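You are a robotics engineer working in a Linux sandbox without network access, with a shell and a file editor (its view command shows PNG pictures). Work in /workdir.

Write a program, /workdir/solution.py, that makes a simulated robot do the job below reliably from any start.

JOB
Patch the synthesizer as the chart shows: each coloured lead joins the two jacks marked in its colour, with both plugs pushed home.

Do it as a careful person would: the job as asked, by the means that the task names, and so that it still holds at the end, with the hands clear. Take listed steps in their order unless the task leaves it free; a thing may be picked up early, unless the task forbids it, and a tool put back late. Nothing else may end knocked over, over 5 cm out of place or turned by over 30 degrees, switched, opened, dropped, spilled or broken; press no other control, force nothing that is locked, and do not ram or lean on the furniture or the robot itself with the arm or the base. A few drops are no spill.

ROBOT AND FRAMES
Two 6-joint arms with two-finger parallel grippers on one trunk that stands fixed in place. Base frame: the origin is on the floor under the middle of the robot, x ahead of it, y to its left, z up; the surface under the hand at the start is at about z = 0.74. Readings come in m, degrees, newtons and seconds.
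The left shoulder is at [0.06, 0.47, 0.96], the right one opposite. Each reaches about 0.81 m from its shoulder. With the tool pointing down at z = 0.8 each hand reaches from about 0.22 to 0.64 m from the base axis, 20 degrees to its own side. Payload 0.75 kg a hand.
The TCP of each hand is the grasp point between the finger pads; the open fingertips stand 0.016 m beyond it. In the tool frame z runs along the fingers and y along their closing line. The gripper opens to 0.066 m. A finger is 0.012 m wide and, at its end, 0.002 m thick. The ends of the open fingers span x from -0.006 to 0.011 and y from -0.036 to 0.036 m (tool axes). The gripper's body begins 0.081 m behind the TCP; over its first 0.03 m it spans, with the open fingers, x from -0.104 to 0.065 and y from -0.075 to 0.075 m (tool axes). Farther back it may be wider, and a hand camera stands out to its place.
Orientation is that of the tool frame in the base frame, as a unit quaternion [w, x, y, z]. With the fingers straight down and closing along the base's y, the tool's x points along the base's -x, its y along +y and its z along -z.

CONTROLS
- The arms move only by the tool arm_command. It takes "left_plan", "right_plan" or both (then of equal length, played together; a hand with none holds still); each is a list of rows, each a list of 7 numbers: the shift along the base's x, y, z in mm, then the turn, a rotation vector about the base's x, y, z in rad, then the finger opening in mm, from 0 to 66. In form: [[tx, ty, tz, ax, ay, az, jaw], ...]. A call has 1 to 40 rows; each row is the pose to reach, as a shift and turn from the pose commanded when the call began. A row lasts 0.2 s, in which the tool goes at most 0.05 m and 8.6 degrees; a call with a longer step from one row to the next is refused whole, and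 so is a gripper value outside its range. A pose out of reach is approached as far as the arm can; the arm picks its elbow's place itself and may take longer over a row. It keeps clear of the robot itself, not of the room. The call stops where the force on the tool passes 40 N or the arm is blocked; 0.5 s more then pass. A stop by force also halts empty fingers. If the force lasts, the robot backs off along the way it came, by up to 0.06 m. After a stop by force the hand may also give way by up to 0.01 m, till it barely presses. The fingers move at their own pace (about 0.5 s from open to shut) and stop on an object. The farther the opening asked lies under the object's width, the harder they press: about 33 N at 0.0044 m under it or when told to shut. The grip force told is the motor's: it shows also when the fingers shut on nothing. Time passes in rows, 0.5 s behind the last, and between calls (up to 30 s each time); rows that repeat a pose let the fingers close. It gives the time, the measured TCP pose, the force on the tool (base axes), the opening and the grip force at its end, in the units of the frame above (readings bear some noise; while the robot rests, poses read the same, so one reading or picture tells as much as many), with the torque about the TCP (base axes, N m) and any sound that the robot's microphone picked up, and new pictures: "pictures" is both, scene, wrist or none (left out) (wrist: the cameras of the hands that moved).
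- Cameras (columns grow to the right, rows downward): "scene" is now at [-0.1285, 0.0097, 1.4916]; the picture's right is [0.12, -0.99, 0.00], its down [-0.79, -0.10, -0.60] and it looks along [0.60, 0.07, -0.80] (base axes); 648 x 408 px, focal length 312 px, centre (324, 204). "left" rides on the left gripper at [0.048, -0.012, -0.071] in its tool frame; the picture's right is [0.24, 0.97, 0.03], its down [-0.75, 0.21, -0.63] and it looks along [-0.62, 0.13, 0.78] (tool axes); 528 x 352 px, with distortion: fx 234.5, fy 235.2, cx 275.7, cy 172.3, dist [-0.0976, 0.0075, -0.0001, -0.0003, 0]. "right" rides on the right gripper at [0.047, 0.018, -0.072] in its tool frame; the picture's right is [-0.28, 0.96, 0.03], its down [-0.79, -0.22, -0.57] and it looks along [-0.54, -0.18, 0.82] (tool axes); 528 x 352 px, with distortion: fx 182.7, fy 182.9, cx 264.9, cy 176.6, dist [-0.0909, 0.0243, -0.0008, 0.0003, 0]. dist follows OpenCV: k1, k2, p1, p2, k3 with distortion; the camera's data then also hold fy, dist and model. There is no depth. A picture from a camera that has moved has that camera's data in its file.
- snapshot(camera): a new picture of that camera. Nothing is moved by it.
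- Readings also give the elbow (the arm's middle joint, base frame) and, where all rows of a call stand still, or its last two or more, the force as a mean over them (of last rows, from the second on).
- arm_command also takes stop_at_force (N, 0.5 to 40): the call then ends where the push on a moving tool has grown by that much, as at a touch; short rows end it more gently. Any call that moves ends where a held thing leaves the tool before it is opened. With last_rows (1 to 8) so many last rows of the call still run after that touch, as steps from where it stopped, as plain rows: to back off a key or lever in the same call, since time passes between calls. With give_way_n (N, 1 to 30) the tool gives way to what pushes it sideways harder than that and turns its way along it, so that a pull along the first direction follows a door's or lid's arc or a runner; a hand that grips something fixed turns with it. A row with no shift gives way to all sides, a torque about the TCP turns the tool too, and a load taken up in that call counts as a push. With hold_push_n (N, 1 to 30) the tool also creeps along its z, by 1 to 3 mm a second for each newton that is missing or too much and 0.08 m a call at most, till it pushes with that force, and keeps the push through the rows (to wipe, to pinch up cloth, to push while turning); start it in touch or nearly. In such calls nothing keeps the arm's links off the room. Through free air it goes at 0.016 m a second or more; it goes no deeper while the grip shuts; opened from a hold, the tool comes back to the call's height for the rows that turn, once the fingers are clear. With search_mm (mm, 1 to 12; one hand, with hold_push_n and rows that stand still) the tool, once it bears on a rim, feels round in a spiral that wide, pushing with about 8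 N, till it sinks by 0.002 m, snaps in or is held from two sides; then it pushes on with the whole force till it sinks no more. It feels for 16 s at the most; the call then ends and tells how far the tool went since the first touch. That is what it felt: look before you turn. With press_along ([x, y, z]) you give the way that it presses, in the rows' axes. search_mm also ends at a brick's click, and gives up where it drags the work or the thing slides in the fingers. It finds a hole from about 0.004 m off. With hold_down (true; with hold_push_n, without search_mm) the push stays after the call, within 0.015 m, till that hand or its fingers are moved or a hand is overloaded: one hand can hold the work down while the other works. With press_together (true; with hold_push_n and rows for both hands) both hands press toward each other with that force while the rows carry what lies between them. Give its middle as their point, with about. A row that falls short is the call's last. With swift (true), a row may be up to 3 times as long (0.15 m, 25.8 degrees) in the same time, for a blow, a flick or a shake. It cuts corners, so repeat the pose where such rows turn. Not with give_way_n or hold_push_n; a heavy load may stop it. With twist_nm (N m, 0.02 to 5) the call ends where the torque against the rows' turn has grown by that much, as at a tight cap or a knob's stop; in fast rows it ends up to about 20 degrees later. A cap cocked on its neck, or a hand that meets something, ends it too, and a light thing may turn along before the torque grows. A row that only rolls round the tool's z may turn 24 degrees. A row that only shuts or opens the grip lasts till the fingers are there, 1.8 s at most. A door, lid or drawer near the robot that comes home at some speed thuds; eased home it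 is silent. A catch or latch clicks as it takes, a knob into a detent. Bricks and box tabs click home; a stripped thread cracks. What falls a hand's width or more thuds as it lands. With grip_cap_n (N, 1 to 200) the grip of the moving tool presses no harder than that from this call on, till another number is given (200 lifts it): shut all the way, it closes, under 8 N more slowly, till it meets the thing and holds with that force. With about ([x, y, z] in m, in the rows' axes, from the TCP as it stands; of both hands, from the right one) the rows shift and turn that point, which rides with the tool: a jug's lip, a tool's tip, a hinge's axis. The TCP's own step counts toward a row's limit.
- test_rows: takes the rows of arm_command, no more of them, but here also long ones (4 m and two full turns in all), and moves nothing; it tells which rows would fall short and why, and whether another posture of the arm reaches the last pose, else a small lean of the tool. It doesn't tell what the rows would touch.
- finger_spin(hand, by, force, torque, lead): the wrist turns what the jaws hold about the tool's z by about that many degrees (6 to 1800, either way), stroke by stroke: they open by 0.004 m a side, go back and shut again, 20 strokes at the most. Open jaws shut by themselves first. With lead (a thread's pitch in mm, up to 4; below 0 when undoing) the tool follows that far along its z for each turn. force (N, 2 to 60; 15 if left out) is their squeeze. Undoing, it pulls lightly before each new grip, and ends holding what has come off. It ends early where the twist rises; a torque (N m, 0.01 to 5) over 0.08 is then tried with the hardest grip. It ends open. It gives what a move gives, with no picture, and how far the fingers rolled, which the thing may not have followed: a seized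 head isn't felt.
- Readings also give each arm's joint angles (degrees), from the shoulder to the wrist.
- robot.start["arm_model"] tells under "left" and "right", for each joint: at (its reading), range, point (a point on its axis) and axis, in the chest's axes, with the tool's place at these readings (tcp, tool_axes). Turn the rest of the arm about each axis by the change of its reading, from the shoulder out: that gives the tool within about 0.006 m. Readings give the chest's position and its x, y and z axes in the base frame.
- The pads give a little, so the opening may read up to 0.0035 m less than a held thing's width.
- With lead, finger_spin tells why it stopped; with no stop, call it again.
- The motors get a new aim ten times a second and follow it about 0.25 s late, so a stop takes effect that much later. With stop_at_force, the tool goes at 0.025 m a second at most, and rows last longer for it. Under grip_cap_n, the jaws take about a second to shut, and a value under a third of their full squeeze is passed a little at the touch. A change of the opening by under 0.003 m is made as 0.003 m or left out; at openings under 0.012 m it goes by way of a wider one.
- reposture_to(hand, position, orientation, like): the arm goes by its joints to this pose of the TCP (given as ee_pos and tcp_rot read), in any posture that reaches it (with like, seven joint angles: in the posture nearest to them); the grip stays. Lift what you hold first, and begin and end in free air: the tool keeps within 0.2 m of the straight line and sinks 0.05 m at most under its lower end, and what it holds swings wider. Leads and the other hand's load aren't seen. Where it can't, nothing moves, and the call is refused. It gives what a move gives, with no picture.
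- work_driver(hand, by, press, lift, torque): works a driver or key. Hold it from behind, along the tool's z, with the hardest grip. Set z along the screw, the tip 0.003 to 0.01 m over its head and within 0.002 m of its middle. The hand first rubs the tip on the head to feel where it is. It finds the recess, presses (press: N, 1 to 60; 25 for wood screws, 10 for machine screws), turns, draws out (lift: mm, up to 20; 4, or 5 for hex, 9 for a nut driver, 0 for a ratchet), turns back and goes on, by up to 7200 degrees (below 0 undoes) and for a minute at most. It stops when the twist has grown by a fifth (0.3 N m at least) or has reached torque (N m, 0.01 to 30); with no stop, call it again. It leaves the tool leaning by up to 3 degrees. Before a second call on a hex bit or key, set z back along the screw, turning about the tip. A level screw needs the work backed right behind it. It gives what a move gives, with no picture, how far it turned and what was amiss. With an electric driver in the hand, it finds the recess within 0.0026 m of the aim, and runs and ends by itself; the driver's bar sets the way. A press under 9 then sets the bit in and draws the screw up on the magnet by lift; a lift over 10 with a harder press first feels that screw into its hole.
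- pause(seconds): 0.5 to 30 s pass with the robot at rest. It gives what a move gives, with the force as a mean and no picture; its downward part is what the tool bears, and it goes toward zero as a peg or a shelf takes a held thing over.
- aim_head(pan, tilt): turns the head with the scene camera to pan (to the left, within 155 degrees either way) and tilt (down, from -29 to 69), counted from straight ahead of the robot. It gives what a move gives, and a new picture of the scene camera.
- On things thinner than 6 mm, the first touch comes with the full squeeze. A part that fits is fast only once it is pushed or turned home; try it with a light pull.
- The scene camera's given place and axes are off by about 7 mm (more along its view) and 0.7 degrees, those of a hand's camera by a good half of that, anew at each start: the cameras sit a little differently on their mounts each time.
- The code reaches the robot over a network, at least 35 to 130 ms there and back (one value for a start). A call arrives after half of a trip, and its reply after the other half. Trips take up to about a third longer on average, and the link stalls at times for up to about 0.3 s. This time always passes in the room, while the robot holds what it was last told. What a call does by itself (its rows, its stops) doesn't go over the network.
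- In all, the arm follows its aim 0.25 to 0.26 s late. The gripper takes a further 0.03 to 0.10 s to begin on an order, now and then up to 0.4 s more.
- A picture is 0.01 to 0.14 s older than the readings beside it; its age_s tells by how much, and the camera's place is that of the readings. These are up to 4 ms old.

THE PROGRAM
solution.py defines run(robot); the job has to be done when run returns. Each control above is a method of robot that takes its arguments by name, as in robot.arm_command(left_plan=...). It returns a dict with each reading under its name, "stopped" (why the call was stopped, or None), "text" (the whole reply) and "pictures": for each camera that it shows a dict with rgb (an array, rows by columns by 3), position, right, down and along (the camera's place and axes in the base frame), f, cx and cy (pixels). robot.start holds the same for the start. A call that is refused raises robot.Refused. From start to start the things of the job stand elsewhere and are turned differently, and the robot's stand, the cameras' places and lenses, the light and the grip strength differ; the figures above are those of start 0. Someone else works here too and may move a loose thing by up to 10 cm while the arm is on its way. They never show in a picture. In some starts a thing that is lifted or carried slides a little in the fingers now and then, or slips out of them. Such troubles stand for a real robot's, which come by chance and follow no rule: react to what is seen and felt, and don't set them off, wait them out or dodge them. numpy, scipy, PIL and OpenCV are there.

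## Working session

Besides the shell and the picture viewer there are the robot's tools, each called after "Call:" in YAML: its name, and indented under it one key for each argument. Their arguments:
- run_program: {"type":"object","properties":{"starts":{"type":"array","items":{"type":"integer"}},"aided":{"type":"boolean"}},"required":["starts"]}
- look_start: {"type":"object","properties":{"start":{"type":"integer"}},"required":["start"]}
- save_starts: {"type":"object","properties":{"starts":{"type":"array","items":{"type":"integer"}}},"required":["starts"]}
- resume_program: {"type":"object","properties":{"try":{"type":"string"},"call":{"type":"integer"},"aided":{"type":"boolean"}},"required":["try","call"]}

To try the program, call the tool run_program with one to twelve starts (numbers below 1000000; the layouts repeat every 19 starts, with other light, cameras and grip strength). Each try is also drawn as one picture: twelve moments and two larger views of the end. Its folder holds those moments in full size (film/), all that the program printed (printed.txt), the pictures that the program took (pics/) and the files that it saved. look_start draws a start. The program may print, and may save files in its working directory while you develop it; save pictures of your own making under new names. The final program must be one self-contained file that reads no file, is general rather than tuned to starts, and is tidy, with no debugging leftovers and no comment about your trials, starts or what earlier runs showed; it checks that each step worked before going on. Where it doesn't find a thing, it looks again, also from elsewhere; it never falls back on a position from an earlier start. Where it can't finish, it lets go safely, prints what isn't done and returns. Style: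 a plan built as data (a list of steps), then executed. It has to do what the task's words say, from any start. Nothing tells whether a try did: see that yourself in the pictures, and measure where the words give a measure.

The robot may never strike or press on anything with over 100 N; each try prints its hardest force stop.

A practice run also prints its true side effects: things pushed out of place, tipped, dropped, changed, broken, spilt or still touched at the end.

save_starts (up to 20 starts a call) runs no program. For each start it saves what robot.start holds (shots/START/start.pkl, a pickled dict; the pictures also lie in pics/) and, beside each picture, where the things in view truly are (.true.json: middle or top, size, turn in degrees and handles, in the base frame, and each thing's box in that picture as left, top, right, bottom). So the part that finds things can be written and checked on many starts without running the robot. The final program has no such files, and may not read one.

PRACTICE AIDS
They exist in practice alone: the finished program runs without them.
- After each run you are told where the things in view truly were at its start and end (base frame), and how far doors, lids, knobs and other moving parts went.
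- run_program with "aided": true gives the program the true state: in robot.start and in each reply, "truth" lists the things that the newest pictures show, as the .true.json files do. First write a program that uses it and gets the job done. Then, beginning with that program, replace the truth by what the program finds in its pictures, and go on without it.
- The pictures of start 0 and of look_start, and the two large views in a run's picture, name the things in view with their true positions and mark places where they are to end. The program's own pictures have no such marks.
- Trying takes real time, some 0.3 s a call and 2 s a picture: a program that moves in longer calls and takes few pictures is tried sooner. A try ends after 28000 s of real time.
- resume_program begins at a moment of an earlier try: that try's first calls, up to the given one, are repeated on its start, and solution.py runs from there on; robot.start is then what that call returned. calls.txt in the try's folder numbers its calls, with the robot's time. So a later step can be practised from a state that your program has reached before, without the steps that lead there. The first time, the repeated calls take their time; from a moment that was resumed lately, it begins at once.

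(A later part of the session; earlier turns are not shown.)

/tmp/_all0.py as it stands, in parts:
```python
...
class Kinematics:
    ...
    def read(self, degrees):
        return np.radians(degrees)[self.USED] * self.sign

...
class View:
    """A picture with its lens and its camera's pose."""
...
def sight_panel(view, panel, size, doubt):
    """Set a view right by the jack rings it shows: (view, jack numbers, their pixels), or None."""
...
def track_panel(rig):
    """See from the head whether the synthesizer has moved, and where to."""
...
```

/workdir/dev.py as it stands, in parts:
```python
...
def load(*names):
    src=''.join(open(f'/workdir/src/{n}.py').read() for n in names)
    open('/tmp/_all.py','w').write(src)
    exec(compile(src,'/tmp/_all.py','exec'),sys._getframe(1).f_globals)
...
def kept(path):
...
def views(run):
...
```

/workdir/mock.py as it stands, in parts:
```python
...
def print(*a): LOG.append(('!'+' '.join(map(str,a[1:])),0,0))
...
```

```bash
cd /workdir && cat src/panel.py src/colour.py && python sm.py 046 147 | cut -c1-200 | head -90
```

```text
# ---------------------------------------------------------------------------------------------- the synthesizer
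# Its frame: origin amid the jacks on the panel's face, x toward the knobs, y to the left.
# Its measures are nominal; the size factor of this one is found with its place.
COLUMNS, ROWS = 8, 3
JACKS = np.array([[(1 - row) * 0.044, (3.5 - column) * 0.040, 0.0]
                  for row in range(ROWS) for column in range(COLUMNS)])
KNOBS = JACKS[:COLUMNS] + [0.042, 0.0, 0.0]
RING_INNER, RING_OUTER = 0.0036, 0.0082
CASE_FRONT, CASE_BACK, CASE_SIDE, CASE_HEIGHT = -0.070, 0.123, 0.178, 0.058
ROUGH_TABLE = 0.745


def grey(rgb):
    return cv2.cvtColor(rgb, cv2.COLOR_RGB2GRAY).astype(np.float32)


def ring_shade(radius, soft):
    return (np.clip((radius - RING_INNER) / soft + 0.5, 0, 1) * np.clip((RING_OUTER - radius) / soft + 0.5, 0, 1))


def panel_shade(points):
    """How bright the synthesizer and the table round it look from above, at points of its frame."""
    x, y = points[..., 0], points[..., 1]
    out = np.where((x > CASE_FRONT - 0.035) & (x < CASE_BACK) & (np.abs(y) < CASE_SIDE), 0.0, 0.7)
    for jack in JACKS:
        out += 0.9 * ring_shade(np.hypot(x - jack[0], y - jack[1]), 0.002)
        out += 0.5 * ((np.abs(x - jack[0] - 0.016) < 0.004) & (np.abs(y - jack[1]) < 0.013))
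    for knob in KNOBS:
        out += np.hypot((x - knob[0] - 0.01) / 1.5, y - knob[1]) < 0.009
    return out.astype(np.float32)


def find_panel(view, height=ROUGH_TABLE + CASE_HEIGHT, sizes=(0.92, 0.97, 1.02, 1.07, 1.12)):
    """Rough pose and size factor of the panel in a picture from the head, and how well it matched."""
    step = 0.003
    xs, ys = np.arange(0.15, 0.95, step), np.arange(-0.5, 0.6, step)
    top = sample(grey(view.rgb), view.project(sheet(xs, ys, height)))

    def detail(image):
        return cv2.GaussianBlur(image, (0, 0), 1.0) - 0.7 * cv2.GaussianBlur(image, (0, 0), 5.0)

    top = detail(top)
    fine = np.arange(-0.32, 0.32, 0.0015)
    drawing = cv2.GaussianBlur(panel_shade(sheet(fine, fine)), (0, 0), 1.0)
    patch = sheet(np.arange(-40, 46) * step, np.arange(-68, 69) * step)

    def match(yaw, size):
        local = (patch @ about(Z, yaw) / size - fine[0]) / 0.0015
        score = cv2.matchTemplate(top, detail(sample(drawing, local[..., 1::-1])), cv2.TM_CCOEFF_NORMED)
        i, j = np.unravel_index(np.argmax(score), score.shape)
        return score[i, j], yaw, size, xs[i + 40], ys[j + 68]

    best = max(match(yaw, size) for yaw in np.radians(np.arange(-39, 40, 3)) for size in sizes)
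    best = max(match(best[1] + a, best[2] + b) for a in (-0.018, 0, 0.018) for b in (-0.017, 0, 0.017))
    return pose(about(Z, best[1]), [best[3], best[4], height]), best[2], best[0]


def vertex(a, b, c):
    """Where between three evenly spaced values their peak lies, from -1 to 1."""
    return np.clip(0.5 * (a - c) / np.minimum(a - 2 * b + c, -1e-6), -1, 1)


def ring_candidates(view, panel, size, reach, least):
    """Pixels of the things that look like jack rings, were the panel where it is thought to be."""
    step = 0.001
    xs = np.arange(-0.056 - reach, 0.056 + reach, step)
    ys = np.arange(-0.152 - reach, 0.152 + reach, step)
    points = apply(panel, sheet(xs, ys) * size)
    top = sample(view.rgb.min(axis=2).astype(np.float32), view.project(points), 30)
    near = np.arange(-11, 12) * step
    ring = ring_shade(length(sheet(near, near)), 0.002).astype(np.float32)
    ring -= ring.mean()
    ring /= np.linalg.norm(ring)
    spread = cv2.blur(top * top, ring.shape) - cv2.blur(top, ring.shape) ** 2
    score = cv2.filter2D(top, -1, ring) / np.sqrt((np.maximum(spread, 0) + 20) * ring.size)
    peaks = (score >= cv2.dilate(score, np.ones((9, 9)))) & (score > least)
    i, j = np.nonzero(peaks[1:-1, 1:-1])
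    i, j = i + 1, j + 1
    di, dj = vertex(score[i - 1, j], score[i, j], score[i + 1, j]), vertex(score[i, j - 1], score[i, j], score[i, j + 1])
    found = apply(panel, np.column_stack([xs[i] + di * step, ys[j] + dj * step, 0 * di]) * size)
    return view.project(found), score[i, j]


def fit_camera(view, points, pixels, doubt, noise=0.5):
    """The camera pose that shows the points at the pixels, held to the view's own pose by `doubt` (rad, m)."""
    weight = np.repeat(1.0 / np.asarray(doubt), 3)
    seen = view.rays(pixels) @ view.place[:3, :3]
    change, gain = np.zeros(6), view.f[0] / noise
    for _ in range(5):
        place = nudged(view.place, change)
        rays, arms = seen @ place[:3, :3].T, points - place[:3, 3]
        spans, arms = length(arms), unit(arms)
        by_turn = np.cross(np.eye(3)[None], rays[:, None]).transpose(0, 2, 1)
        by_shift = (np.eye(3) - arms[:, :, None] * arms[:, None, :]) / spans[:, None, None]
        slope = np.concatenate([by_turn, by_shift], axis=2).reshape(-1, 6) * gain
        firmness = slope.T @ slope + np.diag(weight ** 2)
        change = change - np.linalg.solve(firmness, slope.T @ (rays - arms).ravel() * gain + weight ** 2 * change)
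    return view.at(nudged(view.place, change)), float(np.sum((change * weight) ** 2)), np.linalg.inv(firmness)


def pair_rings(view, jacks, pixels, limit):
    """Which jack each ring is: (jack numbers, ring numbers) of those less than `limit` apart on the panel."""
    gaps = length(jacks[:, None] - view.on_plane(pixels, jacks[0]))
    which = np.nonzero(gaps.min(axis=1) < limit)[0]
    return which, gaps.argmin(axis=1)[which]


def sight_panel(view, panel, size, doubt):
    """Set a view right by the jack rings it shows: (view, jack numbers, their pixels), or None."""
    jacks = apply(panel, JACKS * size)
    distance = length(jacks - view.eye)
    reach = min(0.07, 3 * np.hypot(doubt[1], doubt[0] * distance.mean()))
    pixels, scores = ring_candidates(view, panel, size, reach, 0.55)
    if not len(pixels):
        return None
    spots = view.on_plane(pixels, jacks[0])
    best = None
    for seed in np.argsort(-scores + length(spots - view.eye))[:5]:
        for jack in np.nonzero(length(jacks - spots[seed]) < reach)[0]:
            which, rings = np.array([jack]), np.array([seed])
            for radius, limit in ((0.07, 0.012), (0.13, 0.008), (0.5, 0.005), (0.5, 0.0025)):
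                trial, strain, _ = fit_camera(view, jacks[which], pixels[rings], doubt, 1.0)
                which, rings = pair_rings(trial, jacks, pixels, limit)
                near = length(jacks[which] - jacks[jack]) < radius
                which, rings = which[near], rings[near]
            merit = 8 * np.sum(scores[rings] - 0.4) - 0.5 * strain
            if len(which) and (best is None or merit > best[0]):
                best = merit, trial
    if best is None:
        return None
    trial = best[1]
    pixels, _ = ring_candidates(trial, panel, size, 0.005, 0.68)
    if not len(pixels):
        return None
    which, rings = pair_rings(trial, jacks, pixels, 0.004)
    while len(which):
        trial = fit_camera(view, jacks[which], pixels[rings], doubt)[0]
        misses = length(trial.project(jacks[which]) - pixels[rings])
        if misses.max() < 1.0:
            return trial, which, pixels[rings]
        which, rings = np.delete(which, misses.argmax()), np.delete(rings, misses.argmax())
    return None


# ---------------------------------------------------------------------------------------------- colours
# Lead colours as places in the chroma plane (toward red, toward yellow-green) of a white-balanced picture.
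PALETTE = {"red": (0.66, 0.04), "orange": (0.60, 0.26), "yellow": (0.45, 0.50), "green": (-0.22, 0.42),
           "teal": (-0.53, -0.01), "blue": (-0.40, -0.38), "purple": (0.0, -0.41), "pink": (0.31, -0.12),
           "white": (0.0, 0.0)}
KNOWN = 4    # by so much a lead's colour is favoured once it is known which plug is in view


def chroma(rgb):
    rgb = np.asarray(rgb, np.float32)
    plane = np.array([[1.0, 0.0], [-0.5, 0.866], [-0.5, -0.866]], np.float32)
    return rgb @ plane / np.hypot(rgb.max(axis=-1, keepdims=True), 25)


class Tint:
    """How one camera renders white, the table and the leads."""

    def __init__(self):
        self.whites, self.tables, self.hues = [], [], np.ones(60)
        self.gain, self.table, self.leads = np.ones(3, np.float32), np.array([0.22, 0.2]), np.array(list(PALETTE.values()))

    def learn(self, view, panel, size):
        def colours(points):
            points = apply(panel, points.reshape(-1, 3) * size)
            pixels = view.project(points)
            values = sample(view.rgb, pixels[view.inside(pixels) & (view.depth(points) > 0)]).astype(np.float32)
            return values[np.argsort(values.sum(axis=1))]

        face = colours(sheet(np.arange(-0.055, 0.068, 0.0015), np.arange(-0.15, 0.15, 0.0015)))
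        self.whites.append(unit(face[int(0.85 * len(face)):int(0.98 * len(face))].mean(axis=0)))
        white = np.median(self.whites, axis=0)
        self.gain = (white.mean() / white).astype(np.float32)
        beside = np.r_[-0.34:-0.2:0.01, 0.2:0.34:0.01]
        table = colours(sheet(np.arange(-0.14, 0.1, 0.01), beside, -CASE_HEIGHT))
        table = table[(table.max(axis=1) > 90) & (table.max(axis=1) < 250)]
        if len(table) > 60:
            self.tables.append(np.median(table, axis=0))
            self.table = np.median(chroma(np.array(self.tables) * self.gain), axis=0)
        self.learn_reds(chroma(cv2.blur(view.rgb, (2, 2)) * self.gain))

    def learn_reds(self, shades):
        """Red and orange lie only 20 degrees of hue apart, so find where this camera shows the two."""
        self.hues += np.histogram(np.degrees(bearing(shades[length(shades) > 0.45])), 60, (-15.5, 44.5))[0]
        counts = cv2.GaussianBlur(self.hues, (0, 0), 2).ravel()
        shift = np.radians(np.argmax(counts[10:31] * counts[30:51] * np.hanning(31)[5:-5]) - 10)
        self.leads[:2] = [PALETTE["red"], PALETTE["orange"]] @ about(Z, -shift)[:2, :2]

    def likeness(self, rgb, colour, favour=1):
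        """From 0 to 1: how much each pixel looks like this lead (None: any lead) and not like another or the table."""
        rgb = rgb * self.gain
        shades = np.vstack([self.leads, self.table, self.table * 1.2], dtype=np.float32)
        softness = float(np.clip(0.11 * dot(self.table, self.table), 0.002, 0.011)) if colour == "white" else 0.011
        votes = np.exp(np.minimum((chroma(rgb) @ shades.T - 0.5 * dot(shades, shades)) / softness, 70))
        mine = votes[..., list(PALETTE).index(colour)] if colour else votes[..., :len(PALETTE)].sum(axis=-1)
        share = favour * mine / (votes.sum(axis=-1) + (favour - 1) * mine)
        return share * np.clip(rgb.max(axis=-1) / (50 if favour == 1 else 40) - 1, 0, 1) if colour == "white" else share
start147 
  white: P75 H99 C111 Ir127 S135 <white plug does not find its jack> Ir138 S146 <white plug does not find its jack> H150 C162 <left hand does not see white plug> C164 HANG164 <left hand does not see w
  pink: P833 <something holds right arm back> SHED855 P859 H891 H901 C913 Ir929.. H952 T967 Ir973.. L997 
  purple: P1008 H1024 H1038 C1050 Ir1067bb.. H1132 T1145 Ir1151bb.... S1242 <purple plug does not find its jack> H1245 H1257 T1269 Ir1275bb.. L1347 
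  blue: P1358 H1375 C1387 Il1403.. H1433 T1446 Il1452.. L1476 
  teal: P1487 H1507 H1517 C1529 Il1545.. H1584 T1597 Il1603.. L1628 
  green: P1639 H1655 H1665 C1677 Il1694bb.. H1758 T1773 Il1779.. L1804 
  orange: P1815 H1831 H1841 C1853 Il1869.. H1897 T1911 Il1919.. L1946 
  yellow: P1957 H1977 H1987 C1999 Il2016.. H2045 T2060 Il2066bb.. L2126 
  red: P2138 H2163 C2180 HANG2180 Il2197 S2206 <red plug does not find its jack> Il2209b.. H2254 T2269 Il2277.. L2301 
  white: P2312 H2333 H2343 C2355 HANG2355 <left hand does not see white plug> C2358 HANG2358 <left hand does not see white plug> C2361 HANG2361 <left hand does not see white plug> C2367 HANG2367 <left
```

```bash
cd /workdir && python sm.py 046 147 | grep white | sed 's/left hand does not see white plug/L?/g; s/right hand does not see white plug/R?/g' | cut -c1-1500; cat vw.py; cat /tmp/m3.txt
```

```text
  white: P75 H99 C111 Ir127 S135 <white plug does not find its jack> Ir138 S146 <white plug does not find its jack> H150 C162 <L?> C164 HANG164 <L?> C167 HANG167 <L?> C170 HANG170 <L?> C173 HANG173 <L?> Ir176b.. P223 <white plug is no longer where it was seen> P267 <right hand got no good hold> U317 S336 H339 H351 C363 HANG363 <L?> C366 HANG366 <L?> C369 HANG369 <L?> C376 HANG376 <L?> Ir379b.. P425 D465 <white lead had to be laid elsewhere first> U470 S490 H493 H503 C515 HANG515 <L?> C518 HANG518 <L?> C521 HANG521 Ir538b.. <NOT SNAPPED> S622 <something holds right arm back> Ir626b...... S708 <white plug does not find its jack> H712 <white plug has turned in left hand> H715 C727 HANG727 <L?> C730 HANG730 <L?> Ir735b...... S823 <white plug does not find its jack> D826 <something holds right arm back> <a move was stopped: out of reach> <GAVE UP white> 
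  white: P2312 H2333 H2343 C2355 HANG2355 <L?> C2358 HANG2358 <L?> C2361 HANG2361 <L?> C2367 HANG2367 <L?> C2373 HANG2373 <L?> Ir2380bb.. P2446 H2511 H2524 T2536 Ir2542...... S2611 <white plug does not find its jack> T2614 Ir2620b.. L2674 <SEATED 18>
from dev import *; loadall()
# vw.py cols scale run:n,n,a-b ...   views with fits drawn (scale 'z' = zoom on the fits)
cols,s=int(sys.argv[1]),sys.argv[2];ims=[]
for spec in sys.argv[3:]:
    run,ns=spec.split(':');d=rundir(run) if run.isdigit() else '/workdir/runs/%03d_start%s'%(int(run.split('_')[0]),run.split('_')[1])
    V,F=pickle.load(open(d+'/views.pkl','rb'))
    for t in ns.split(','):
        if t=='last': sel=[max(V)]
        elif t[0].isdigit(): a,b=(t.split('-')*2)[:2];sel=[n for n in V if int(a)<=n<=int(b)]
        else: sel=[n for n in V if V[n]['who']==t]
        for n in sel:
            e=V[n];v=View({**e['picture'],'rgb':cv2.imdecode(e['picture']['rgb'],1)},e['place']);fs=[f for f in F if n in f['n']]
            lab='%s:%d %s %s '%(run,n,e['cam'][0],e['who'][:9])+' '.join('%.2f'%f['scores'][f['n'].index(n)] for f in fs[-4:])
            if s=='z':
                if fs: ims.append(drawplug(v,fs[-1]['plug'],1.0,256,lab))
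                continue
            im=v.rgb;k=float(s);flip=im.shape[0]==352
            if flip: M=np.array([[-k,0,527*k],[0,-k,351*k]])
            else: c=v.project([.5,.06,.79]);M=np.array([[1.6*k,0,k*(264-1.6*c[0])],[0,1.6*k,k*(176-1.6*c[1])]])
            im=cv2.warpAffine(im,M,(int(528*k),int(352*k)),flags=cv2.INTER_CUBIC)
            for f in fs:
                P=outline(v.eye,f['plug'][None,:3,3],f['plug'][None,:3,2],1.0,MARKS)[0][0]
                for q in v.project(P)@M[:,:2].T+M[:,2]: cv2.circle(im,tuple(int(x) for x in q),0,(0,255,255),-1)
            if 'trace' in e:
                for q in v.project(e['trace'])@M[:,:2].T+M[:,2]: cv2.circle(im,tuple(int(x) for x in q),0,(0,255,255),-1)
            cv2.putText(im,lab,(4,13),0,.42,(255,255,0),1);ims.append(im)
grid(ims,cols)
Traceback (most recent call last):
  File "/workdir/m3.py", line 23, in <module>
    LOG.clear();MINE.clear();WK[0]=assign(rig,st)[0];carry_out(rig,st)
                                                     ~~~~~~~~~^^^^^^^^
  File "/tmp/_all0.py", line 2351, in carry_out
    if not (attempt(action, rig, *arguments) and attempt(rig.check_holds)):
            ~~~~~~~^^^^^^^^^^^^^^^^^^^^^^^^^
  File "/tmp/_all0.py", line 30, in attempt
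    action(*arguments)
    ~~~~~~^^^^^^^^^^^^
  File "/tmp/_all0.py", line 1856, in hand_over
    travel(rig, {giver: offering, taker: side_view(rig, taker, taken, hold, slant, 0.07, offering)}, 0.15)
    ~~~~~~^^^^^^^^^^^^^^^^^^^^^^^^^^^^^^^^^^^^^^^^^^^^^^^^^^^^^^^^^^^^^^^^^^^^^^^^^^^^^^^^^^^^^^^^^^^^^^^^
  File "/tmp/_all0.py", line 1211, in travel
    follow(rig, {arm: q[0] for arm, q in curves(values[None]).items()}, speed)
    ~~~~~~^^^^^^^^^^^^^^^^^^^^^^^^^^^^^^^^^^^^^^^^^^^^^^^^^^^^^^^^^^^^^^^^^^^^
  File "/tmp/_all0.py", line 1184, in follow
    arm.stuck = held_back(arm, path[last - 1], 0.02 if arm.hold is BY_CABLE else 0.011)
                ~~~~~~~~~^^^^^^^^^^^^^^^^^^^^^^^^^^^^^^^^^^^^^^^^^^^^^^^^^^^^^^^^^^^^^^
  File "/tmp/_all0.py", line 1170, in held_back
    return length((arm.kin.forward(goal) - arm.tool)[:3, 3]) > most or length(arm.moment) > 0.31
                                                                              ^^^^^^^^^^
AttributeError: 'Arm' object has no attribute 'moment'. Did you mean: 'mount'?
```

```bash
cd /workdir && sed -i 's/^    if hasattr(o\[0\],.arms.):/&\n        for a in o[0].arms: a.__dict__.setdefault("moment",np.zeros(3)) if not isinstance(a,str) else 0/' dev.py && grep -n "moment" dev.py mock.py m3.py; python vw.py 3 0.9 46_147:364-379,2356-2379
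```

```text
dev.py:27:        for a in o[0].arms: a.__dict__.setdefault("moment",np.zeros(3)) if not isinstance(a,str) else 0
```

View /workdir/v/a.png

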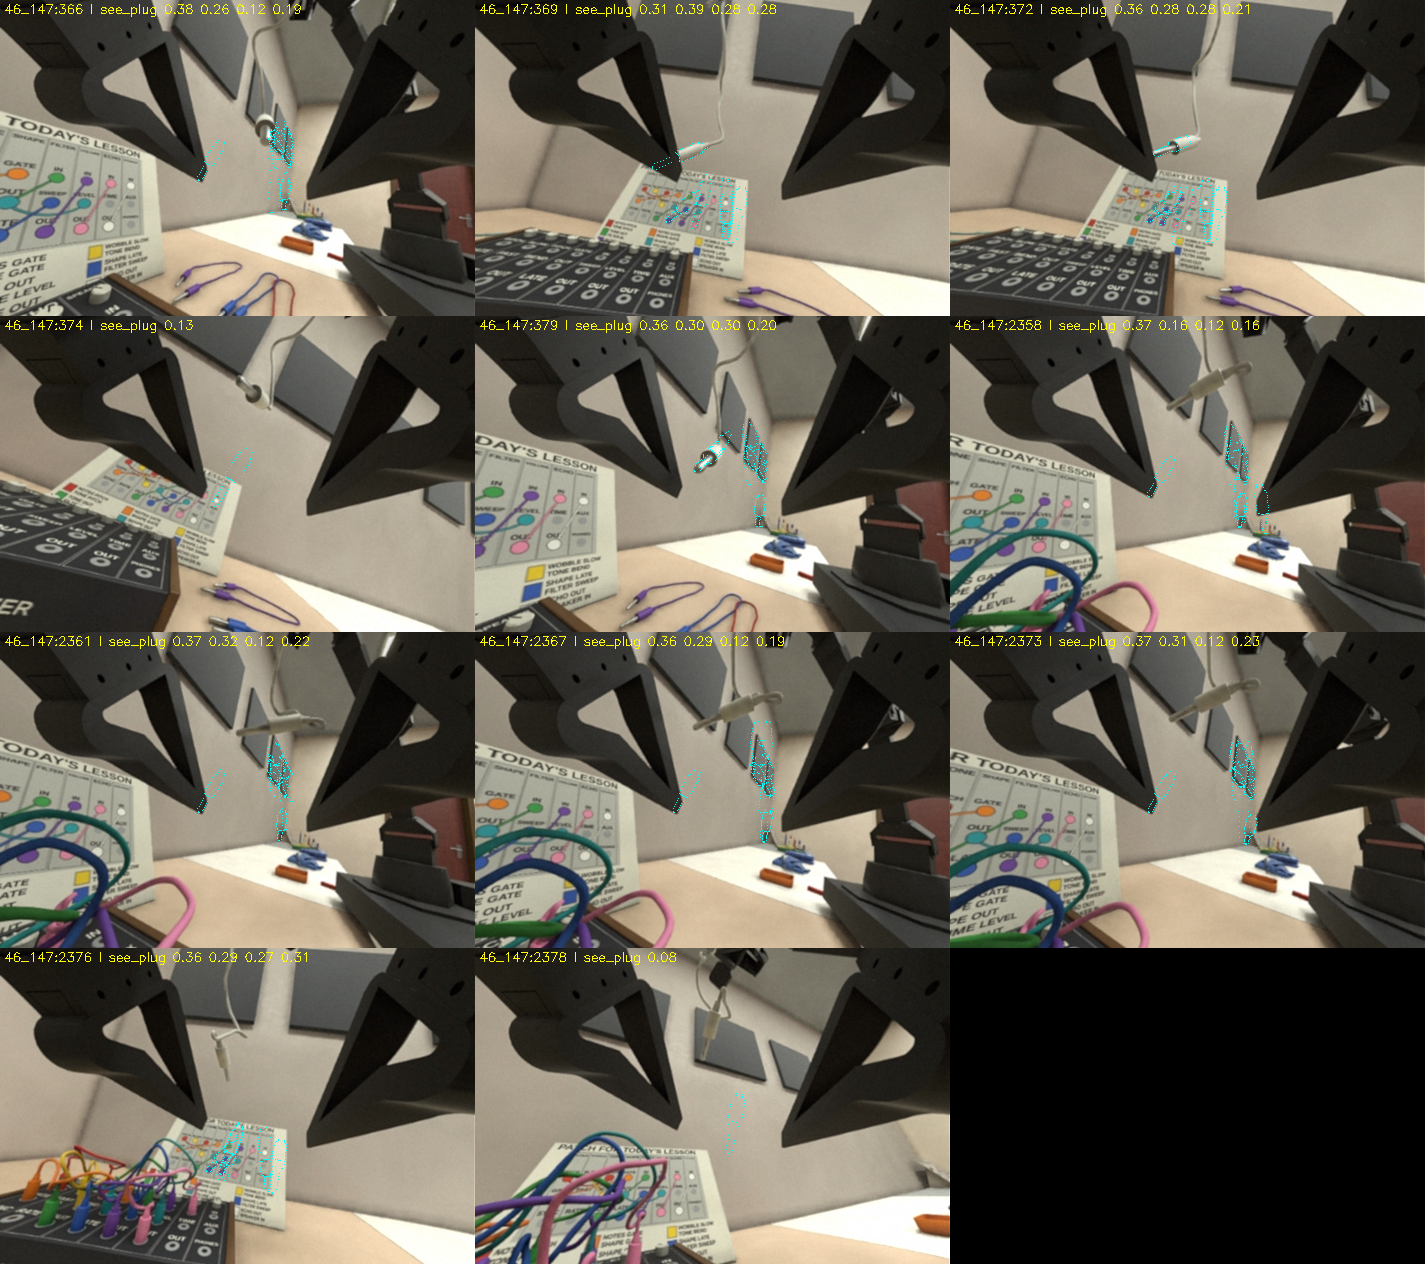

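```bash
cd /workdir && cat lo.py | head -30; cat m3.py; cat mock.py | head -60; (timeout 560 python m3.py 0 9 11 18 > /tmp/m3.txt 2>&1 &)
```

```text
from dev import *; loadall()
import re
def load_run(name):
    d='/workdir/runs/%03d_start%s'%(int(name.split('_')[0]),name.split('_')[1])
    L={n:(k,kw,e) for n,k,kw,e in pickle.load(open(d+'/log.pkl','rb'))}
    S=sorted(int(p.split('_')[-1][:-4]) for p in glob.glob(d+'/state_*'))
    return d,L,S
def at(d,L,S,n,cache={}):
    s=max(x for x in S if x<=n)
    if cache.get('k')!=(d,s): cache['k']=(d,s);cache['r']=kept(d+'/state_%d.bin'%s)[0]
    rig=cache['r']
    while 'left_ee_pos' not in L[n][2]: n-=1
    for a in rig.arms: a.update(L[n][2])
    return rig
if __name__=='__main__':
    d,L,S=load_run(sys.argv[1]);h=sys.argv[4]=='r'
    for n in range(int(sys.argv[2]),int(sys.argv[3])+1):
        rig=at(d,L,S,n);a=rig.arms[h];room=rig.room
        P,R,_=arm_balls(a,a.q[None],a.opening*1e3,False);P=P[0][R>.019];R=R[R>.019]
        loc=apply(inverse(room.panel),P);g=room.loop_gap(P)-R;i=g.argmin()
        print(n,L[n][0][:5],'tcp',(apply(inverse(room.panel),a.tool[:3,3])*1e3).round(),'x',a.tool[:3,0].round(2),'y',a.tool[:3,1].round(2),'z',a.tool[:3,2].round(2),'cam',(loc[0]*1e3).round(),'worst',i,(loc[i]*1e3).round(),round(g[i]*1e3))
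# m3.py layouts...: how low camera / hand / fingers come over the earlier loops, per phase
exec(open('mock.py').read().split("if __name__")[0])
import collections;exec(open('risk.py').read())
ROWS=collections.defaultdict(list);COST=collections.defaultdict(list);BAD=[]
_mv0=_move
def _move(rig,paths,*a,**k):
    room=rig.room;old=JACKS[[j for j,c in room.seated.items() if c!=room.lead]]*room.size
    for arm,p in paths.items():
        if not len(old): continue
        P,R,_=arm_balls(arm,np.array(p),arm.jaw,False);loc=apply(inverse(room.panel),P)
        key=_act()+'12'[len(room.ends)>0]+'hw'[arm is WK[0]];MINE[key]=MINE.get(key,False)|risk(room,P,R)
    for arm,p in paths.items(): arm.reading=np.array(p[-1])-arm.offset;arm.opening=arm.opening if arm.hold else arm.jaw/1000
    if _act() in 'IT':
        a,b=(arm_balls(m,m.q[None],m.opening*1e3,False) for m in rig.arms)
        COST['gap'+_act()+'12'[len(room.ends)>0]].append(-1e3*(length(a[0][0][:,None]-b[0][0])-a[1][:,None]-b[1]).min())
Rig.move=_move;MINE={}
R=rigs();plan=make_plan(PAIRS)
for n in map(int,sys.argv[1:]):
    if n not in R: continue
    rig=kept(R[n])[0];rig.retries=0;rig.room.__dict__={**Room(None,None).__dict__,**rig.room.__dict__}
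    for a in rig.arms: a.stuck=False
    for st in plan:
        LOG.clear();MINE.clear();WK[0]=assign(rig,st)[0];carry_out(rig,st)
        for k,v in MINE.items(): ROWS[k].append(v.mean(axis=1))
        for k,c,v in LOG:
            if k[0]=='!': BAD.append((n,st.colour,k))
            elif k not in('plan_seating','nearby'): COST[k].append(c);c>15 and BAD.append((n,st.colour,k,round(c)))
for k in sorted(ROWS):
    v=np.array(ROWS[k]).mean(axis=0)*100
    if v.max()>.05: builtins.print(k,'%.1f %.1f %.1f'%tuple(v),end=' | ')
builtins.print()
builtins.print({k:np.percentile(v,[50,90,100]).round(1).tolist() for k,v in COST.items()});builtins.print(BAD)
import os; os.environ['OPENBLAS_NUM_THREADS']='1'
from dev import *; loadall(); import time
WK=[0];G=globals();LOG=[];POSES={}
def _caller(d=2):
    f=sys._getframe(d)
    while f.f_code.co_name in("feasible","<lambda>","<genexpr>","go","<listcomp>"): f=f.f_back
    return f.f_code.co_name
_min=minimise
def minimise(*a,**k):
    r=_min(*a,**k);LOG.append((_caller(),r[1],r[0]));return r
LOW={}
def _act():
    f=sys._getframe();o='?'
    while f.f_back:
        if f.f_code.co_name in ACT: o=ACT[f.f_code.co_name]
        f=f.f_back
    return o
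ACT=dict(hand_over='H',catch_other_end='C',plug_in='I',take_cable='T',lay_cable='L')
def _move(rig,paths,*a,**k):
    for arm,p in paths.items():
        P,R,_=arm_balls(arm,np.array(p),arm.jaw,False);P,R=P[:,R>.019],R[R>.019];room=rig.room;loc=apply(inverse(room.panel),P)
        old=[JACKS[j]*room.size for j,c in room.seated.items() if c!=room.lead]+room.loops
        h=np.where(from_nearest(loc,old)-R<.035,loc[...,2]-R,9).min();key=_act()+'12'[len(room.ends)>0]+'hw'[arm is WK[0]]
        LOW[key]=min(LOW.get(key,9),h)
    for arm,p in paths.items():
        w=np.degrees(abs((np.array(p[-1])-arm.q)[3::2].sum()))
        if arm.hold and w>130: LOG.append(("!tw%.0f%s"%(w,sys._getframe(2).f_code.co_name[:4]),0,0))
    for arm,p in paths.items(): arm.reading=np.array(p[-1])-arm.offset;arm.opening=arm.opening if arm.hold else arm.jaw/1000
Rig.move=_move;Rig.call=lambda *a,**k:{};Rig.check_holds=lambda s:0;Rig.fix_aim=lambda s,a:0
def _grip(rig,arm,jaw): arm.jaw=float(jaw);arm.opening=jaw/1000
Rig.grip=_grip
class S: pass
def _shot(rig,arm,*a,**k): s=S();s.view=arm.view;return s
Rig.shot=_shot
def close_on(rig,arm,hold,plug,*a): arm.jaw=0.;arm.opening=hold.width-.001;arm.hold,arm.held=hold,centred(inverse(arm.tool)@plug,hold)
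def see_plug(rig,arm,colour,shots,g,spread,*a): return varied_pose(np.reshape(g,(-1,4,4))[0],DICE.normal(size=5)*np.array(spread)*.4)
def see_slant(*a): pass
def track_panel(*a): pass
def watch_swing(rig,arm,c,p): return p,0
def trace_cable(s,p,way): return p+way*DICE.uniform(-.03,.03)+np.linspace(-1,1,11)[:,None]*way*DICE.normal()*.005,.8
def withdraw(rig,arm,n):
    for _ in range(n): rig.move({arm:[nearby(rig,arm,shifted(arm.tool,0.028*unit(UP-arm.tool[:3,2]*LEVEL*0.8)),0.003)]})
def pick_up(rig,colour,worker):
    rig.move({a:[parked(a)] for a in rig.arms});h=rig.other(worker)
    t=pose(leaning(-.3*h.side,.4),[.42,.36*h.side,1.13]);rig.move({h:[h.kin.solve(t)]})
    close_on(rig,h,BY_PIN,t@inverse(grasp(pose(),BY_PIN,1.4)))
Seating.take_aim=lambda s:(s.rig.go(s.arm,s.over(.04),s.over(-s.pin)),POSES.__setitem__((s.colour,s.rig.room.anchor is not None),([a.tool for a in s.rig.arms],s.home)),True)[-1];Seating.find_hole=lambda s:True;Seating.push_home=lambda s:True
def print(*a): LOG.append(('!'+' '.join(map(str,a[1:])),0,0))
import builtins
def rigs():
    out={}
    for d in sorted(glob.glob('/workdir/runs/0[23]*_start*')):
        if os.path.exists(d+'/state_74.bin'): out[int(d.split('start')[1])%19]=d+'/state_74.bin'
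    return out
if __name__=='__main__':
    R=rigs();plan=make_plan(PAIRS);ab=dict(plan_meeting='M',plan_take='t',plan_waiting='W',take_cable='C',lay_cable='L',travel='v',hang_anew='HANG')
    for n in map(int,sys.argv[2:]):
        rig=kept(R[n])[0];rig.retries=0;rig.room.__dict__={**Room(None,None).__dict__,**rig.room.__dict__};t0=time.time()
        builtins.print('layout',n,rig.room.panel[:3,3].round(2),round(float(np.degrees(bearing(rig.room.panel[:3,0])))))
        for st in plan:
```

```bash
cd /workdir && cat src/pick.py
```

```text
# ---------------------------------------------------------------------------------------------- picking a plug up

# Ways to hold a plug: where along it, how far beyond the TCP, the opening before (mm), the width held, how
# freely the fingers' slant may be chosen, and the part that still shows.
Hold = namedtuple("Hold", "station depth jaw width freedom part")
BY_PIN = Hold(0.020, 0.009, 38.0, 2 * PIN_RADIUS, 0.22, BODY_ONLY)       # to hand it over
BY_BODY = Hold(-0.013, 0.009, 28.0, 2 * BODY_RADIUS, 0.45, ENDS_ONLY)    # crosswise, as it is lifted from the table
READY = Hold(-0.016, 0.009, 28.0, 2 * BODY_RADIUS, 0.025, FRONT_ONLY)    # along the fingers, to plug it in
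ASKEW = READY._replace(freedom=0.45)                                     # the same, but to be gripped afresh
BY_CABLE = Hold(0.0, 0.005, 36.0, 2 * CABLE_RADIUS, 0.3, WHOLE)          # the cable's middle, to keep it off the jack
PAD_GIVE = 0.00118
Pick = namedtuple("Pick", "cost arm hold plug tool entry jaw")
SCAN_SPOTS = [(x, y * side) for x, y in ((0.04, 0.28), (-0.12, 0.28), (0.2, 0.3), (0.0, 0.09), (-0.13, 0.09), (0.16, 0.1))
              for side in (1, -1)]


def grasp(plug, hold, slant, short=0.0):
    """The tool pose for a hold from the plug's x side, fingers `slant` off its axis, stopping `short` of it."""
    axes = about(Y, -slant)
    return plug @ pose(axes, vector(short, 0, hold.station) - axes @ [0.002, 0, hold.depth])


def centred(held, hold):
    """A plug's pose in the tool's frame once the fingers have drawn it into their middle plane."""
    axes = about(Y, np.arctan2(held[0, 2], held[2, 2]))
    return pose(axes, apply(held, UP * hold.station) * [1, 0, 1] - axes[:, 2] * hold.station)


def close_on(rig, arm, hold, plug, away, play=0.0025):
    """Shut the fingers on a plug. If they miss it, or their opening is off by more than `play` (m), draw back along `away`."""
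    rig.grip(arm, 0)
    if not arm.grips(hold) or abs(arm.opening + PAD_GIVE - hold.width * rig.room.size) > play:
        rig.grip(arm, 1000 * hold.width + 10)
        rig.go(arm, shifted(arm.tool, away * 0.05))
        raise Trouble("the %s hand got no good hold" % arm.hand)
    arm.hold = hold
    arm.held = arm.gripped = centred(inverse(arm.tool) @ plug, hold)


def let_go(rig, arm, jaw):
    arm.hold = None
    rig.grip(arm, jaw)


def thick_spots(room, shot, centre, reach, least, off_panel):
    """Places as high as a lying plug where a shot shows the lead's colour as thick as a plug, the plainest first."""
    step = 0.002
    points = centre * LEVEL + sheet(np.arange(-reach[0], reach[0], step), np.arange(-reach[1], reach[1], step),
                                    room.table + BODY_RADIUS * room.size)
    top = sample(shot.like, shot.view.project(points)) * (shot.view.depth(points) > 0)
    top = cv2.morphologyEx(top, cv2.MORPH_TOPHAT, np.ones((18, 18)))
    strength = cv2.GaussianBlur(top, (0, 0), 0.004 / step) - cv2.GaussianBlur(top, (0, 0), 0.013 / step)
    strength *= room.shows_table(shot.view.eye, points, off_panel)
    if room.anchor is not None:
        seated = apply(room.home(room.anchor), BODY_MIDDLE)
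        strength *= length(np.cross(unit(points - shot.view.eye), seated - shot.view.eye)) > 0.014
    peaks = (strength >= cv2.dilate(strength, np.ones((7, 7)))) & (strength > least)
    return points[peaks][np.argsort(-strength[peaks])]


def raised_spots(room, shots, centre):
    """Places at any height where all shots show the lead's colour as thick as a plug, the plainest first."""
    steps = np.arange(-0.11, 0.11, 0.003)
    points = centre * LEVEL + vector(steps[:, None, None], steps[:, None], room.table + np.arange(0.006, 0.15, 0.003))
    radii = np.array([sample(cv2.distanceTransform(np.uint8(shot.like > 0.45), cv2.DIST_L2, 5), shot.view.project(points))
                      * shot.view.depth(points) / shot.view.f[0] for shot in shots]) / (BODY_RADIUS * room.size)
    least = radii.min(axis=0)
    peaks = (least >= maximum_filter(least, 5)) & (least > 0.55) & (radii.max(axis=0) < 1.6)
    spots = points[peaks][np.argsort(np.abs(least[peaks] - 1))]
    return spots[room.chart_gap(spots) > 0.005]


def loose_plugs(room, shots, centre):
    """The plugs that the shots show near a place, as [(pose, score)], best first."""
    found = []

    def fit(spot, axes, spread):
        if all(length(apply(plug, BODY_MIDDLE) - spot) > 0.007 for plug, score in found if score > 0.65):
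            points = spot + axes * BODY_LENGTH * 0.55 + DICE.normal(size=axes.shape) * spread[:1:-1] * 1.3
            best = np.argmax(np.mean([shot.scores(points, axes) for shot in shots], axis=0))
            plug = find_plug(shots, pose(frame(axes[best], UP), points[best]), spread)[0]
            for plug in plug, find_plug(shots, plug @ pose(about(X, np.pi), 2 * BODY_MIDDLE * room.size), spread)[0]:
                scores = [shot.merits(plug[None, :3, 3], plug[None, :3, 2], strict=True) + 0.2 * min(shot.trailing(plug), 0)
                          for shot in shots]
                if room.anchor is None or length(apply(plug, BODY_MIDDLE) - apply(room.home(room.anchor), BODY_MIDDLE)) > 0.015:
                    found.append((plug, np.mean(scores) - (0.5 * np.std(scores) + 0.03) * (spread is not LYING)))

    for shot in shots:
        for spot in thick_spots(room, shot, centre, (0.13, 0.13), 0.33, True)[:6]:
            fit(spot, heading(DICE.uniform(0, 7, 500)), LYING)
    if all(score < 0.75 for _, score in found):
        for spot in raised_spots(room, shots, centre)[:10]:
            fit(spot, unit(DICE.normal(size=(3000, 3))), np.array([0.2, 0.2, 0.003, 0.003, 0.003]))
    found.sort(key=lambda entry: -entry[1])
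    return [entry for i, entry in enumerate(found) if entry[1] > 0.4 and all(
        length(apply(entry[0], BODY_MIDDLE) - apply(better[0], BODY_MIDDLE)) > 0.011 for better in found[:i])]


def view_spot(rig, arm, spot, colour, aside):
    """A close shot of a place, from `aside` (rad) of the line to the arm's shoulder."""
    outward = bearing(spot - arm.kin.shoulder)
    eye = spot + 0.19 * unit(UP - 0.42 * heading(outward + aside))

    def tools(v):
        axes = turn(v[..., :3] * LEVEL) @ leaning(v[..., 2], 0)
        return pose(axes, spot - axes[..., 2] * v[..., 3:])

    def cost(v):
        return (crowding(rig, {arm: arm.kin.solve(tools(v))}, wary=0.02) + (v[:, 2] - outward) ** 2
                + (length(apply(tools(v), arm.mount[:3, 3]) - eye) / 0.025) ** 2)

    arm.jaw = WIDE
    travel(rig, {arm: arm.kin.solve(tools(feasible(rig, cost, [0, 0, outward, 0.115], [0.25, 0.25, 0.4, 0.015], 200)))})
    return rig.shot(arm, colour, favour=1)


def plan_picks(rig, arm, hold, plug, shots):
    """Ways for an arm to take a loose plug: straight down, or down where it is thin and then along it, parting its neighbours."""
    usual, thin = [1.4, 0, 0, 0, 0.0015], [(station - hold.station, 12.5) for station in (0.018, -0.042)]
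    clutter = [(shot.view, shot.tint.likeness(shot.image, None)) for shot in shots]

    def tools(v):
        slant, roll, twist, along, short = v.T
        pivot = UP * hold.station
        change = pose(about(Z, roll) @ about(X, twist), pivot + vector(0, 0, along)) @ pose(position=-pivot)
        return grasp(plug @ change, hold, slant, short)

    def cost(v):
        def crowded(along, short, opening):
            return crowding(rig, {arm: arm.kin.solve(tools(v + [0, 0, 0, along, short]))}, {arm: opening})

        landing = apply(tools(v + [0, 0, 0, entry, 0]), tread)
        litter = np.min([sample(image, view.project(landing), 1) for view, image in clutter], axis=0)
        return (np.maximum(crowded(0, 0, max(jaw, 1000 * hold.width + 6)), crowded(entry, 0, jaw) + 1.5 if entry else 0)
                + 0.5 * crowded(entry, 0.04, jaw + 8) + 15 * litter.mean(axis=1) + 1.5 * (jaw < 13)
                + length((v - usual) / [0.45, 0.25, 0.03 if entry else 0.3, 0.003, 0.0015]) ** 2
                + excess(np.abs(v[:, 2]), 0.4, 0.1))

    for entry, jaw in [(0, 1000 * hold.width + 10)] + [way for way in thin if abs(way[0]) < 0.04]:
        tread = sheet(np.linspace(-0.004, 0.01, 5), np.outer([-1, 1], jaw / 2000 + np.array([-0.001, 0.001, 0.003])).ravel(),
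                      hold.depth + 0.002).reshape(-1, 3)
        values, least = minimise(cost, usual, [0.4, 0.25, 0.03 if entry else 0.3, 0.002, 0.001], 300)
        values[4] = min(values[4], 0.0015 - 0.001 * min(rig.retries, 2))    # rather touch the table than stay above the plug
        yield Pick(least, arm, hold, plug, tools(values), entry, jaw)
        if least < 3:
            return


def search_lead(rig, colour, worker):
    """Look for a loose plug of a lead, first where the head sees its colour, and choose how to take it."""
    room, best, seen = rig.room, None, []
    shot = Shot(rig.scene, rig.head_tint, colour, room.size)
    spots = list(thick_spots(room, shot, vector(0.53, 0, 0), (0.34, 0.6), 0.22, colour == "white")[:4])
    for number, spot in enumerate(spots + [apply(room.panel, vector(x, y, 0.007 - CASE_HEIGHT)) for x, y in SCAN_SPOTS]):
        if best and best.cost < 8 * max(1, number - len(spots)):
            break
        on_top = (rig.scene.on_plane(rig.scene.project(spot), room.panel[:3, 3]) if number < len(spots)
                  else spot + UP * CASE_HEIGHT)
        spot = on_top if room.gap(on_top) < 0.008 else spot
        if any(length(spot - other) < 0.05 for other in seen):
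            continue
        seen.append(spot)
        looker = min(rig.arms, key=lambda arm: length(spot - arm.kin.shoulder))
        if length(rig.other(looker).tool[:3, 3] - spot) < 0.35:
            travel(rig, {rig.other(looker): parked(rig.other(looker))})
        shots = [view_spot(rig, looker, spot, colour, aside) for aside in (-0.8, 0.8)]
        for plug, score in loose_plugs(room, shots, spot)[:2]:
            for arm in [arm for arm in rig.arms if length(plug[:3, 3] - arm.kin.shoulder) < 0.78]:
                for pick in plan_picks(rig, arm, BY_BODY if arm is worker or rig.retries in (2, 4) else BY_PIN, plug, shots):
                    pick = pick._replace(cost=pick.cost + excess(-score, -0.8, 0.08) + 2 * (arm is worker))
                    best = pick if best is None or pick.cost < best.cost else best
    if best is None or best.cost > 80:
        raise Trouble("no %s plug was found that can be picked up" % colour)
    return best


def lift_lead(rig, arm):
    """Straight up, a lead slips out from under its neighbours and does not drag them."""
    rig.move({arm: [nearby(rig, arm, shifted(arm.tool, UP * height), 0.05) for height in (0.12, 0.24, 0.35)]}, 0.15)


def pick_up(rig, colour, worker):
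    """Lift a loose plug of a lead: the worker takes its body, the helper its pin. If that keeps failing, move the lead."""
    overlook(rig)
    _, arm, hold, plug, tool, entry, jaw = search_lead(rig, colour, worker)
    if length(rig.other(arm).tool[:3, 3] - plug[:3, 3]) < 0.35:
        travel(rig, {rig.other(arm): parked(rig.other(arm))})
    relative, away = inverse(plug) @ tool, unit(np.cross(tool[:3, 1], plug[:3, 2]))
    approach = arm.kin.solve(shifted(tool, np.outer([0.045, 0.03, 0.014], away)))
    arm.jaw = min(np.linspace(jaw + 4, hold.jaw + 6, 5),
                  key=lambda wide: crowding(rig, {arm: approach}, {arm: wide}).max() - 0.1 * wide)
    travel(rig, {arm: approach[0]})
    for short in (0.03, 0.014):
        rig.go(arm, shifted(plug @ relative, away * short))
        seen, scores = find_plug([rig.shot(arm, colour)], plug, [0.02, 0.05, 0.0007, 0.002, 0.002])
        if scores[0] > 0.4:
            plug = seen
        elif scores[0] < 0.3 - 0.1 * rig.retries:    # a finger may hide much of it
            raise Trouble("the %s plug is no longer where it was seen" % colour)
    arm.jaw, landing = jaw, shifted(plug @ relative, plug[:3, 2] * entry)
    rig.go(arm, shifted(landing, away * 0.014))
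    rig.go(arm, landing, speed=0.03, free=False)
    if abs(entry) > 0.005:
        rig.grip(arm, 1000 * hold.width + 7)
        rig.go(arm, plug @ relative, speed=0.03, free=False)
    if dot((arm.tool - plug @ relative)[:3, 3], away) > 0.006:
        rig.grip(arm, arm.jaw + 14)
        rig.go(arm, shifted(arm.tool, away * 0.045))
        raise Trouble("something lies in the way of the %s plug" % colour)
    close_on(rig, arm, hold, plug, away)
    rig.go(arm, shifted(arm.tool, away * 0.045))
    if rig.room.anchor is None:
        lift_lead(rig, arm)
    if hold is BY_BODY and arm is not worker:
        put_down(rig, arm)
        raise Trouble("the %s lead had to be laid elsewhere first" % colour)


def put_down(rig, arm):
    """Lay the held plug on the table beside the synthesizer, or on the panel if its lead is plugged in there."""
    room = rig.room
    spot = apply(room.panel, [0.03, 0.3 * arm.side, -0.03]) if room.anchor is None else room.jacks[room.anchor] + [-0.07, 0, 0.06]
    tool = pose(leaning(bearing(spot - arm.kin.shoulder), 0.4), spot)
    for height in (0.35, 0.17, 0.0) if room.anchor is None else (0.0,):
        travel(rig, {arm: nearby(rig, arm, shifted(tool, UP * height), 0.04), rig.other(arm): parked(rig.other(arm))}, 0.15)
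    let_go(rig, arm, WIDE)
    withdraw(rig, arm, 3)
```

```bash
cd /workdir && cat > fr.py <<'EOF'
# bare rings seen at seated jacks in head pictures
exec(open('lo.py').read().split("if __name__")[0])
tot=0
for d in sorted(glob.glob('/workdir/runs/04[2356]_start*')):
    name=d.split('/')[-1];name='%d_%s'%(int(name[:3]),name.split('start')[1])
    try: V,F=pickle.load(open(d+'/views.pkl','rb'))
    except Exception as e: continue
    S=sorted(int(p.split('_')[-1][:-4]) for p in glob.glob(d+'/state_*'))
    ns=[n for n in V if V[n]['cam']=='scene' and V[n]['who']=='track_panel']
    out=[]
    for n in ns[-1:]+ns[-7:-1:2]:
        rig=kept(d+'/state_%d.bin'%max(x for x in S if x<=n))[0];room=rig.room;e=V[n]
        v=View({**e['picture'],'rgb':cv2.imdecode(e['picture']['rgb'],1)},e['place'])
        rig.look_round=lambda:v;track_panel(rig)
        seen=sight_panel(v,room.panel,room.size,(.01,.01));tot+=1
        w=list(seen[1]) if seen else []
        out.append('%d:%d/%d%s'%(n,len(w),24-len(room.seated),[int(j) for j in w if j in room.seated] or ''))
    print(name,*out)
EOF
timeout 550 python fr.py; cat /tmp/m3.txt
```

```text
42_75 520:16/18 352:17/20 435:10/20
43_76 1354:7/6[18, 20] 1087:10/10[18] 1190:6/9[18] 1266:4/8
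43_78 1263:5/6 1004:9/10 1103:6/9 1181:5/8
43_80 930:12/14 635:14/17 723:6/16 812:13/14
43_81 1520:5/6 1149:8/9 1337:8/8[1] 1406:7/8[1]
43_82 473:6/21 174:5/23[22] 265:13/22 373:19/21
43_83 1371:6/6[12] 1102:9/10 1199:7/9 1280:5/8
43_85 1336:3/6 1038:8/10[21] 1138:5/9[21] 1254:6/8
43_87 1367:5/6[21] 1062:8/10 1177:7/9 1276:5/8[21]
43_89 129:23/24 76:24/24
43_90 1349:6/6[18] 1071:10/10[18] 1174:10/9[18, 20] 1266:2/8
43_92 1383:6/6[20] 1067:10/10[20] 1167:8/9[18] 1260:2/8
43_94 1297:7/8[18] 1036:11/11[20] 1125:8/10 1211:8/8[18]
45_120 1550:5/6 1264:9/10 1367:7/9 1448:5/8
45_122 1372:8/6[1, 8, 18] 1099:9/10[18] 1200:7/9[18] 1284:6/8[8]
45_124
45_126 1378:6/6[18] 1110:9/10 1211:8/9[18] 1294:0/8
45_127 1361:3/6 1048:6/10 1146:4/9 1265:4/8
45_129 1440:5/6 1107:8/10 1228:1/9 1347:3/8
45_131 1372:5/6[18] 1087:9/10[18] 1190:6/9[18] 1289:4/8
45_132 1511:5/6 1117:8/10[18] 1202:6/8 1295:6/7[18]
45_96 1332:5/6 1043:9/10 1144:4/9 1242:3/8
45_97 1330:4/6 1028:8/10 1125:5/9 1208:4/8
45_98 1444:5/6 1146:8/10 1245:8/9 1359:1/8
45_99 715:11/20 451:5/23 542:11/22 619:20/21[21]
46_133 1366:5/6 1076:9/10 1177:9/9[18] 1279:5/8
46_138 1337:6/6[8, 18] 1055:10/10[8, 18] 1171:8/9[18] 1253:8/8[8, 18]
46_139 1535:5/6 1261:10/10[4] 1360:7/9[21] 1443:5/8[5]
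46_140 1391:6/6[18] 1039:9/10 1138:8/9[18] 1267:4/8
46_142 1320:4/7 1041:8/11 1140:7/10 1226:6/8
46_143 1418:8/6[1, 18, 20] 1063:11/10[18, 20] 1216:4/9[18] 1332:7/8[20, 21]
46_144 1503:5/6[1, 10] 1152:8/10 1276:6/8 1406:8/8[1, 10]
46_146 1513:5/6[21] 1219:10/10[21] 1344:5/9 1424:3/8
46_147 2688:6/6[18] 2278:7/9[18] 2381:7/8[18] 2543:6/7[18]
46_149 1507:4/6 1242:9/10 1344:6/9 1425:4/8
46_151 1373:5/6 1096:9/10 1197:9/9[18] 1290:4/8
46_99 1546:5/6 1239:9/10 1342:8/9 1456:4/8
```

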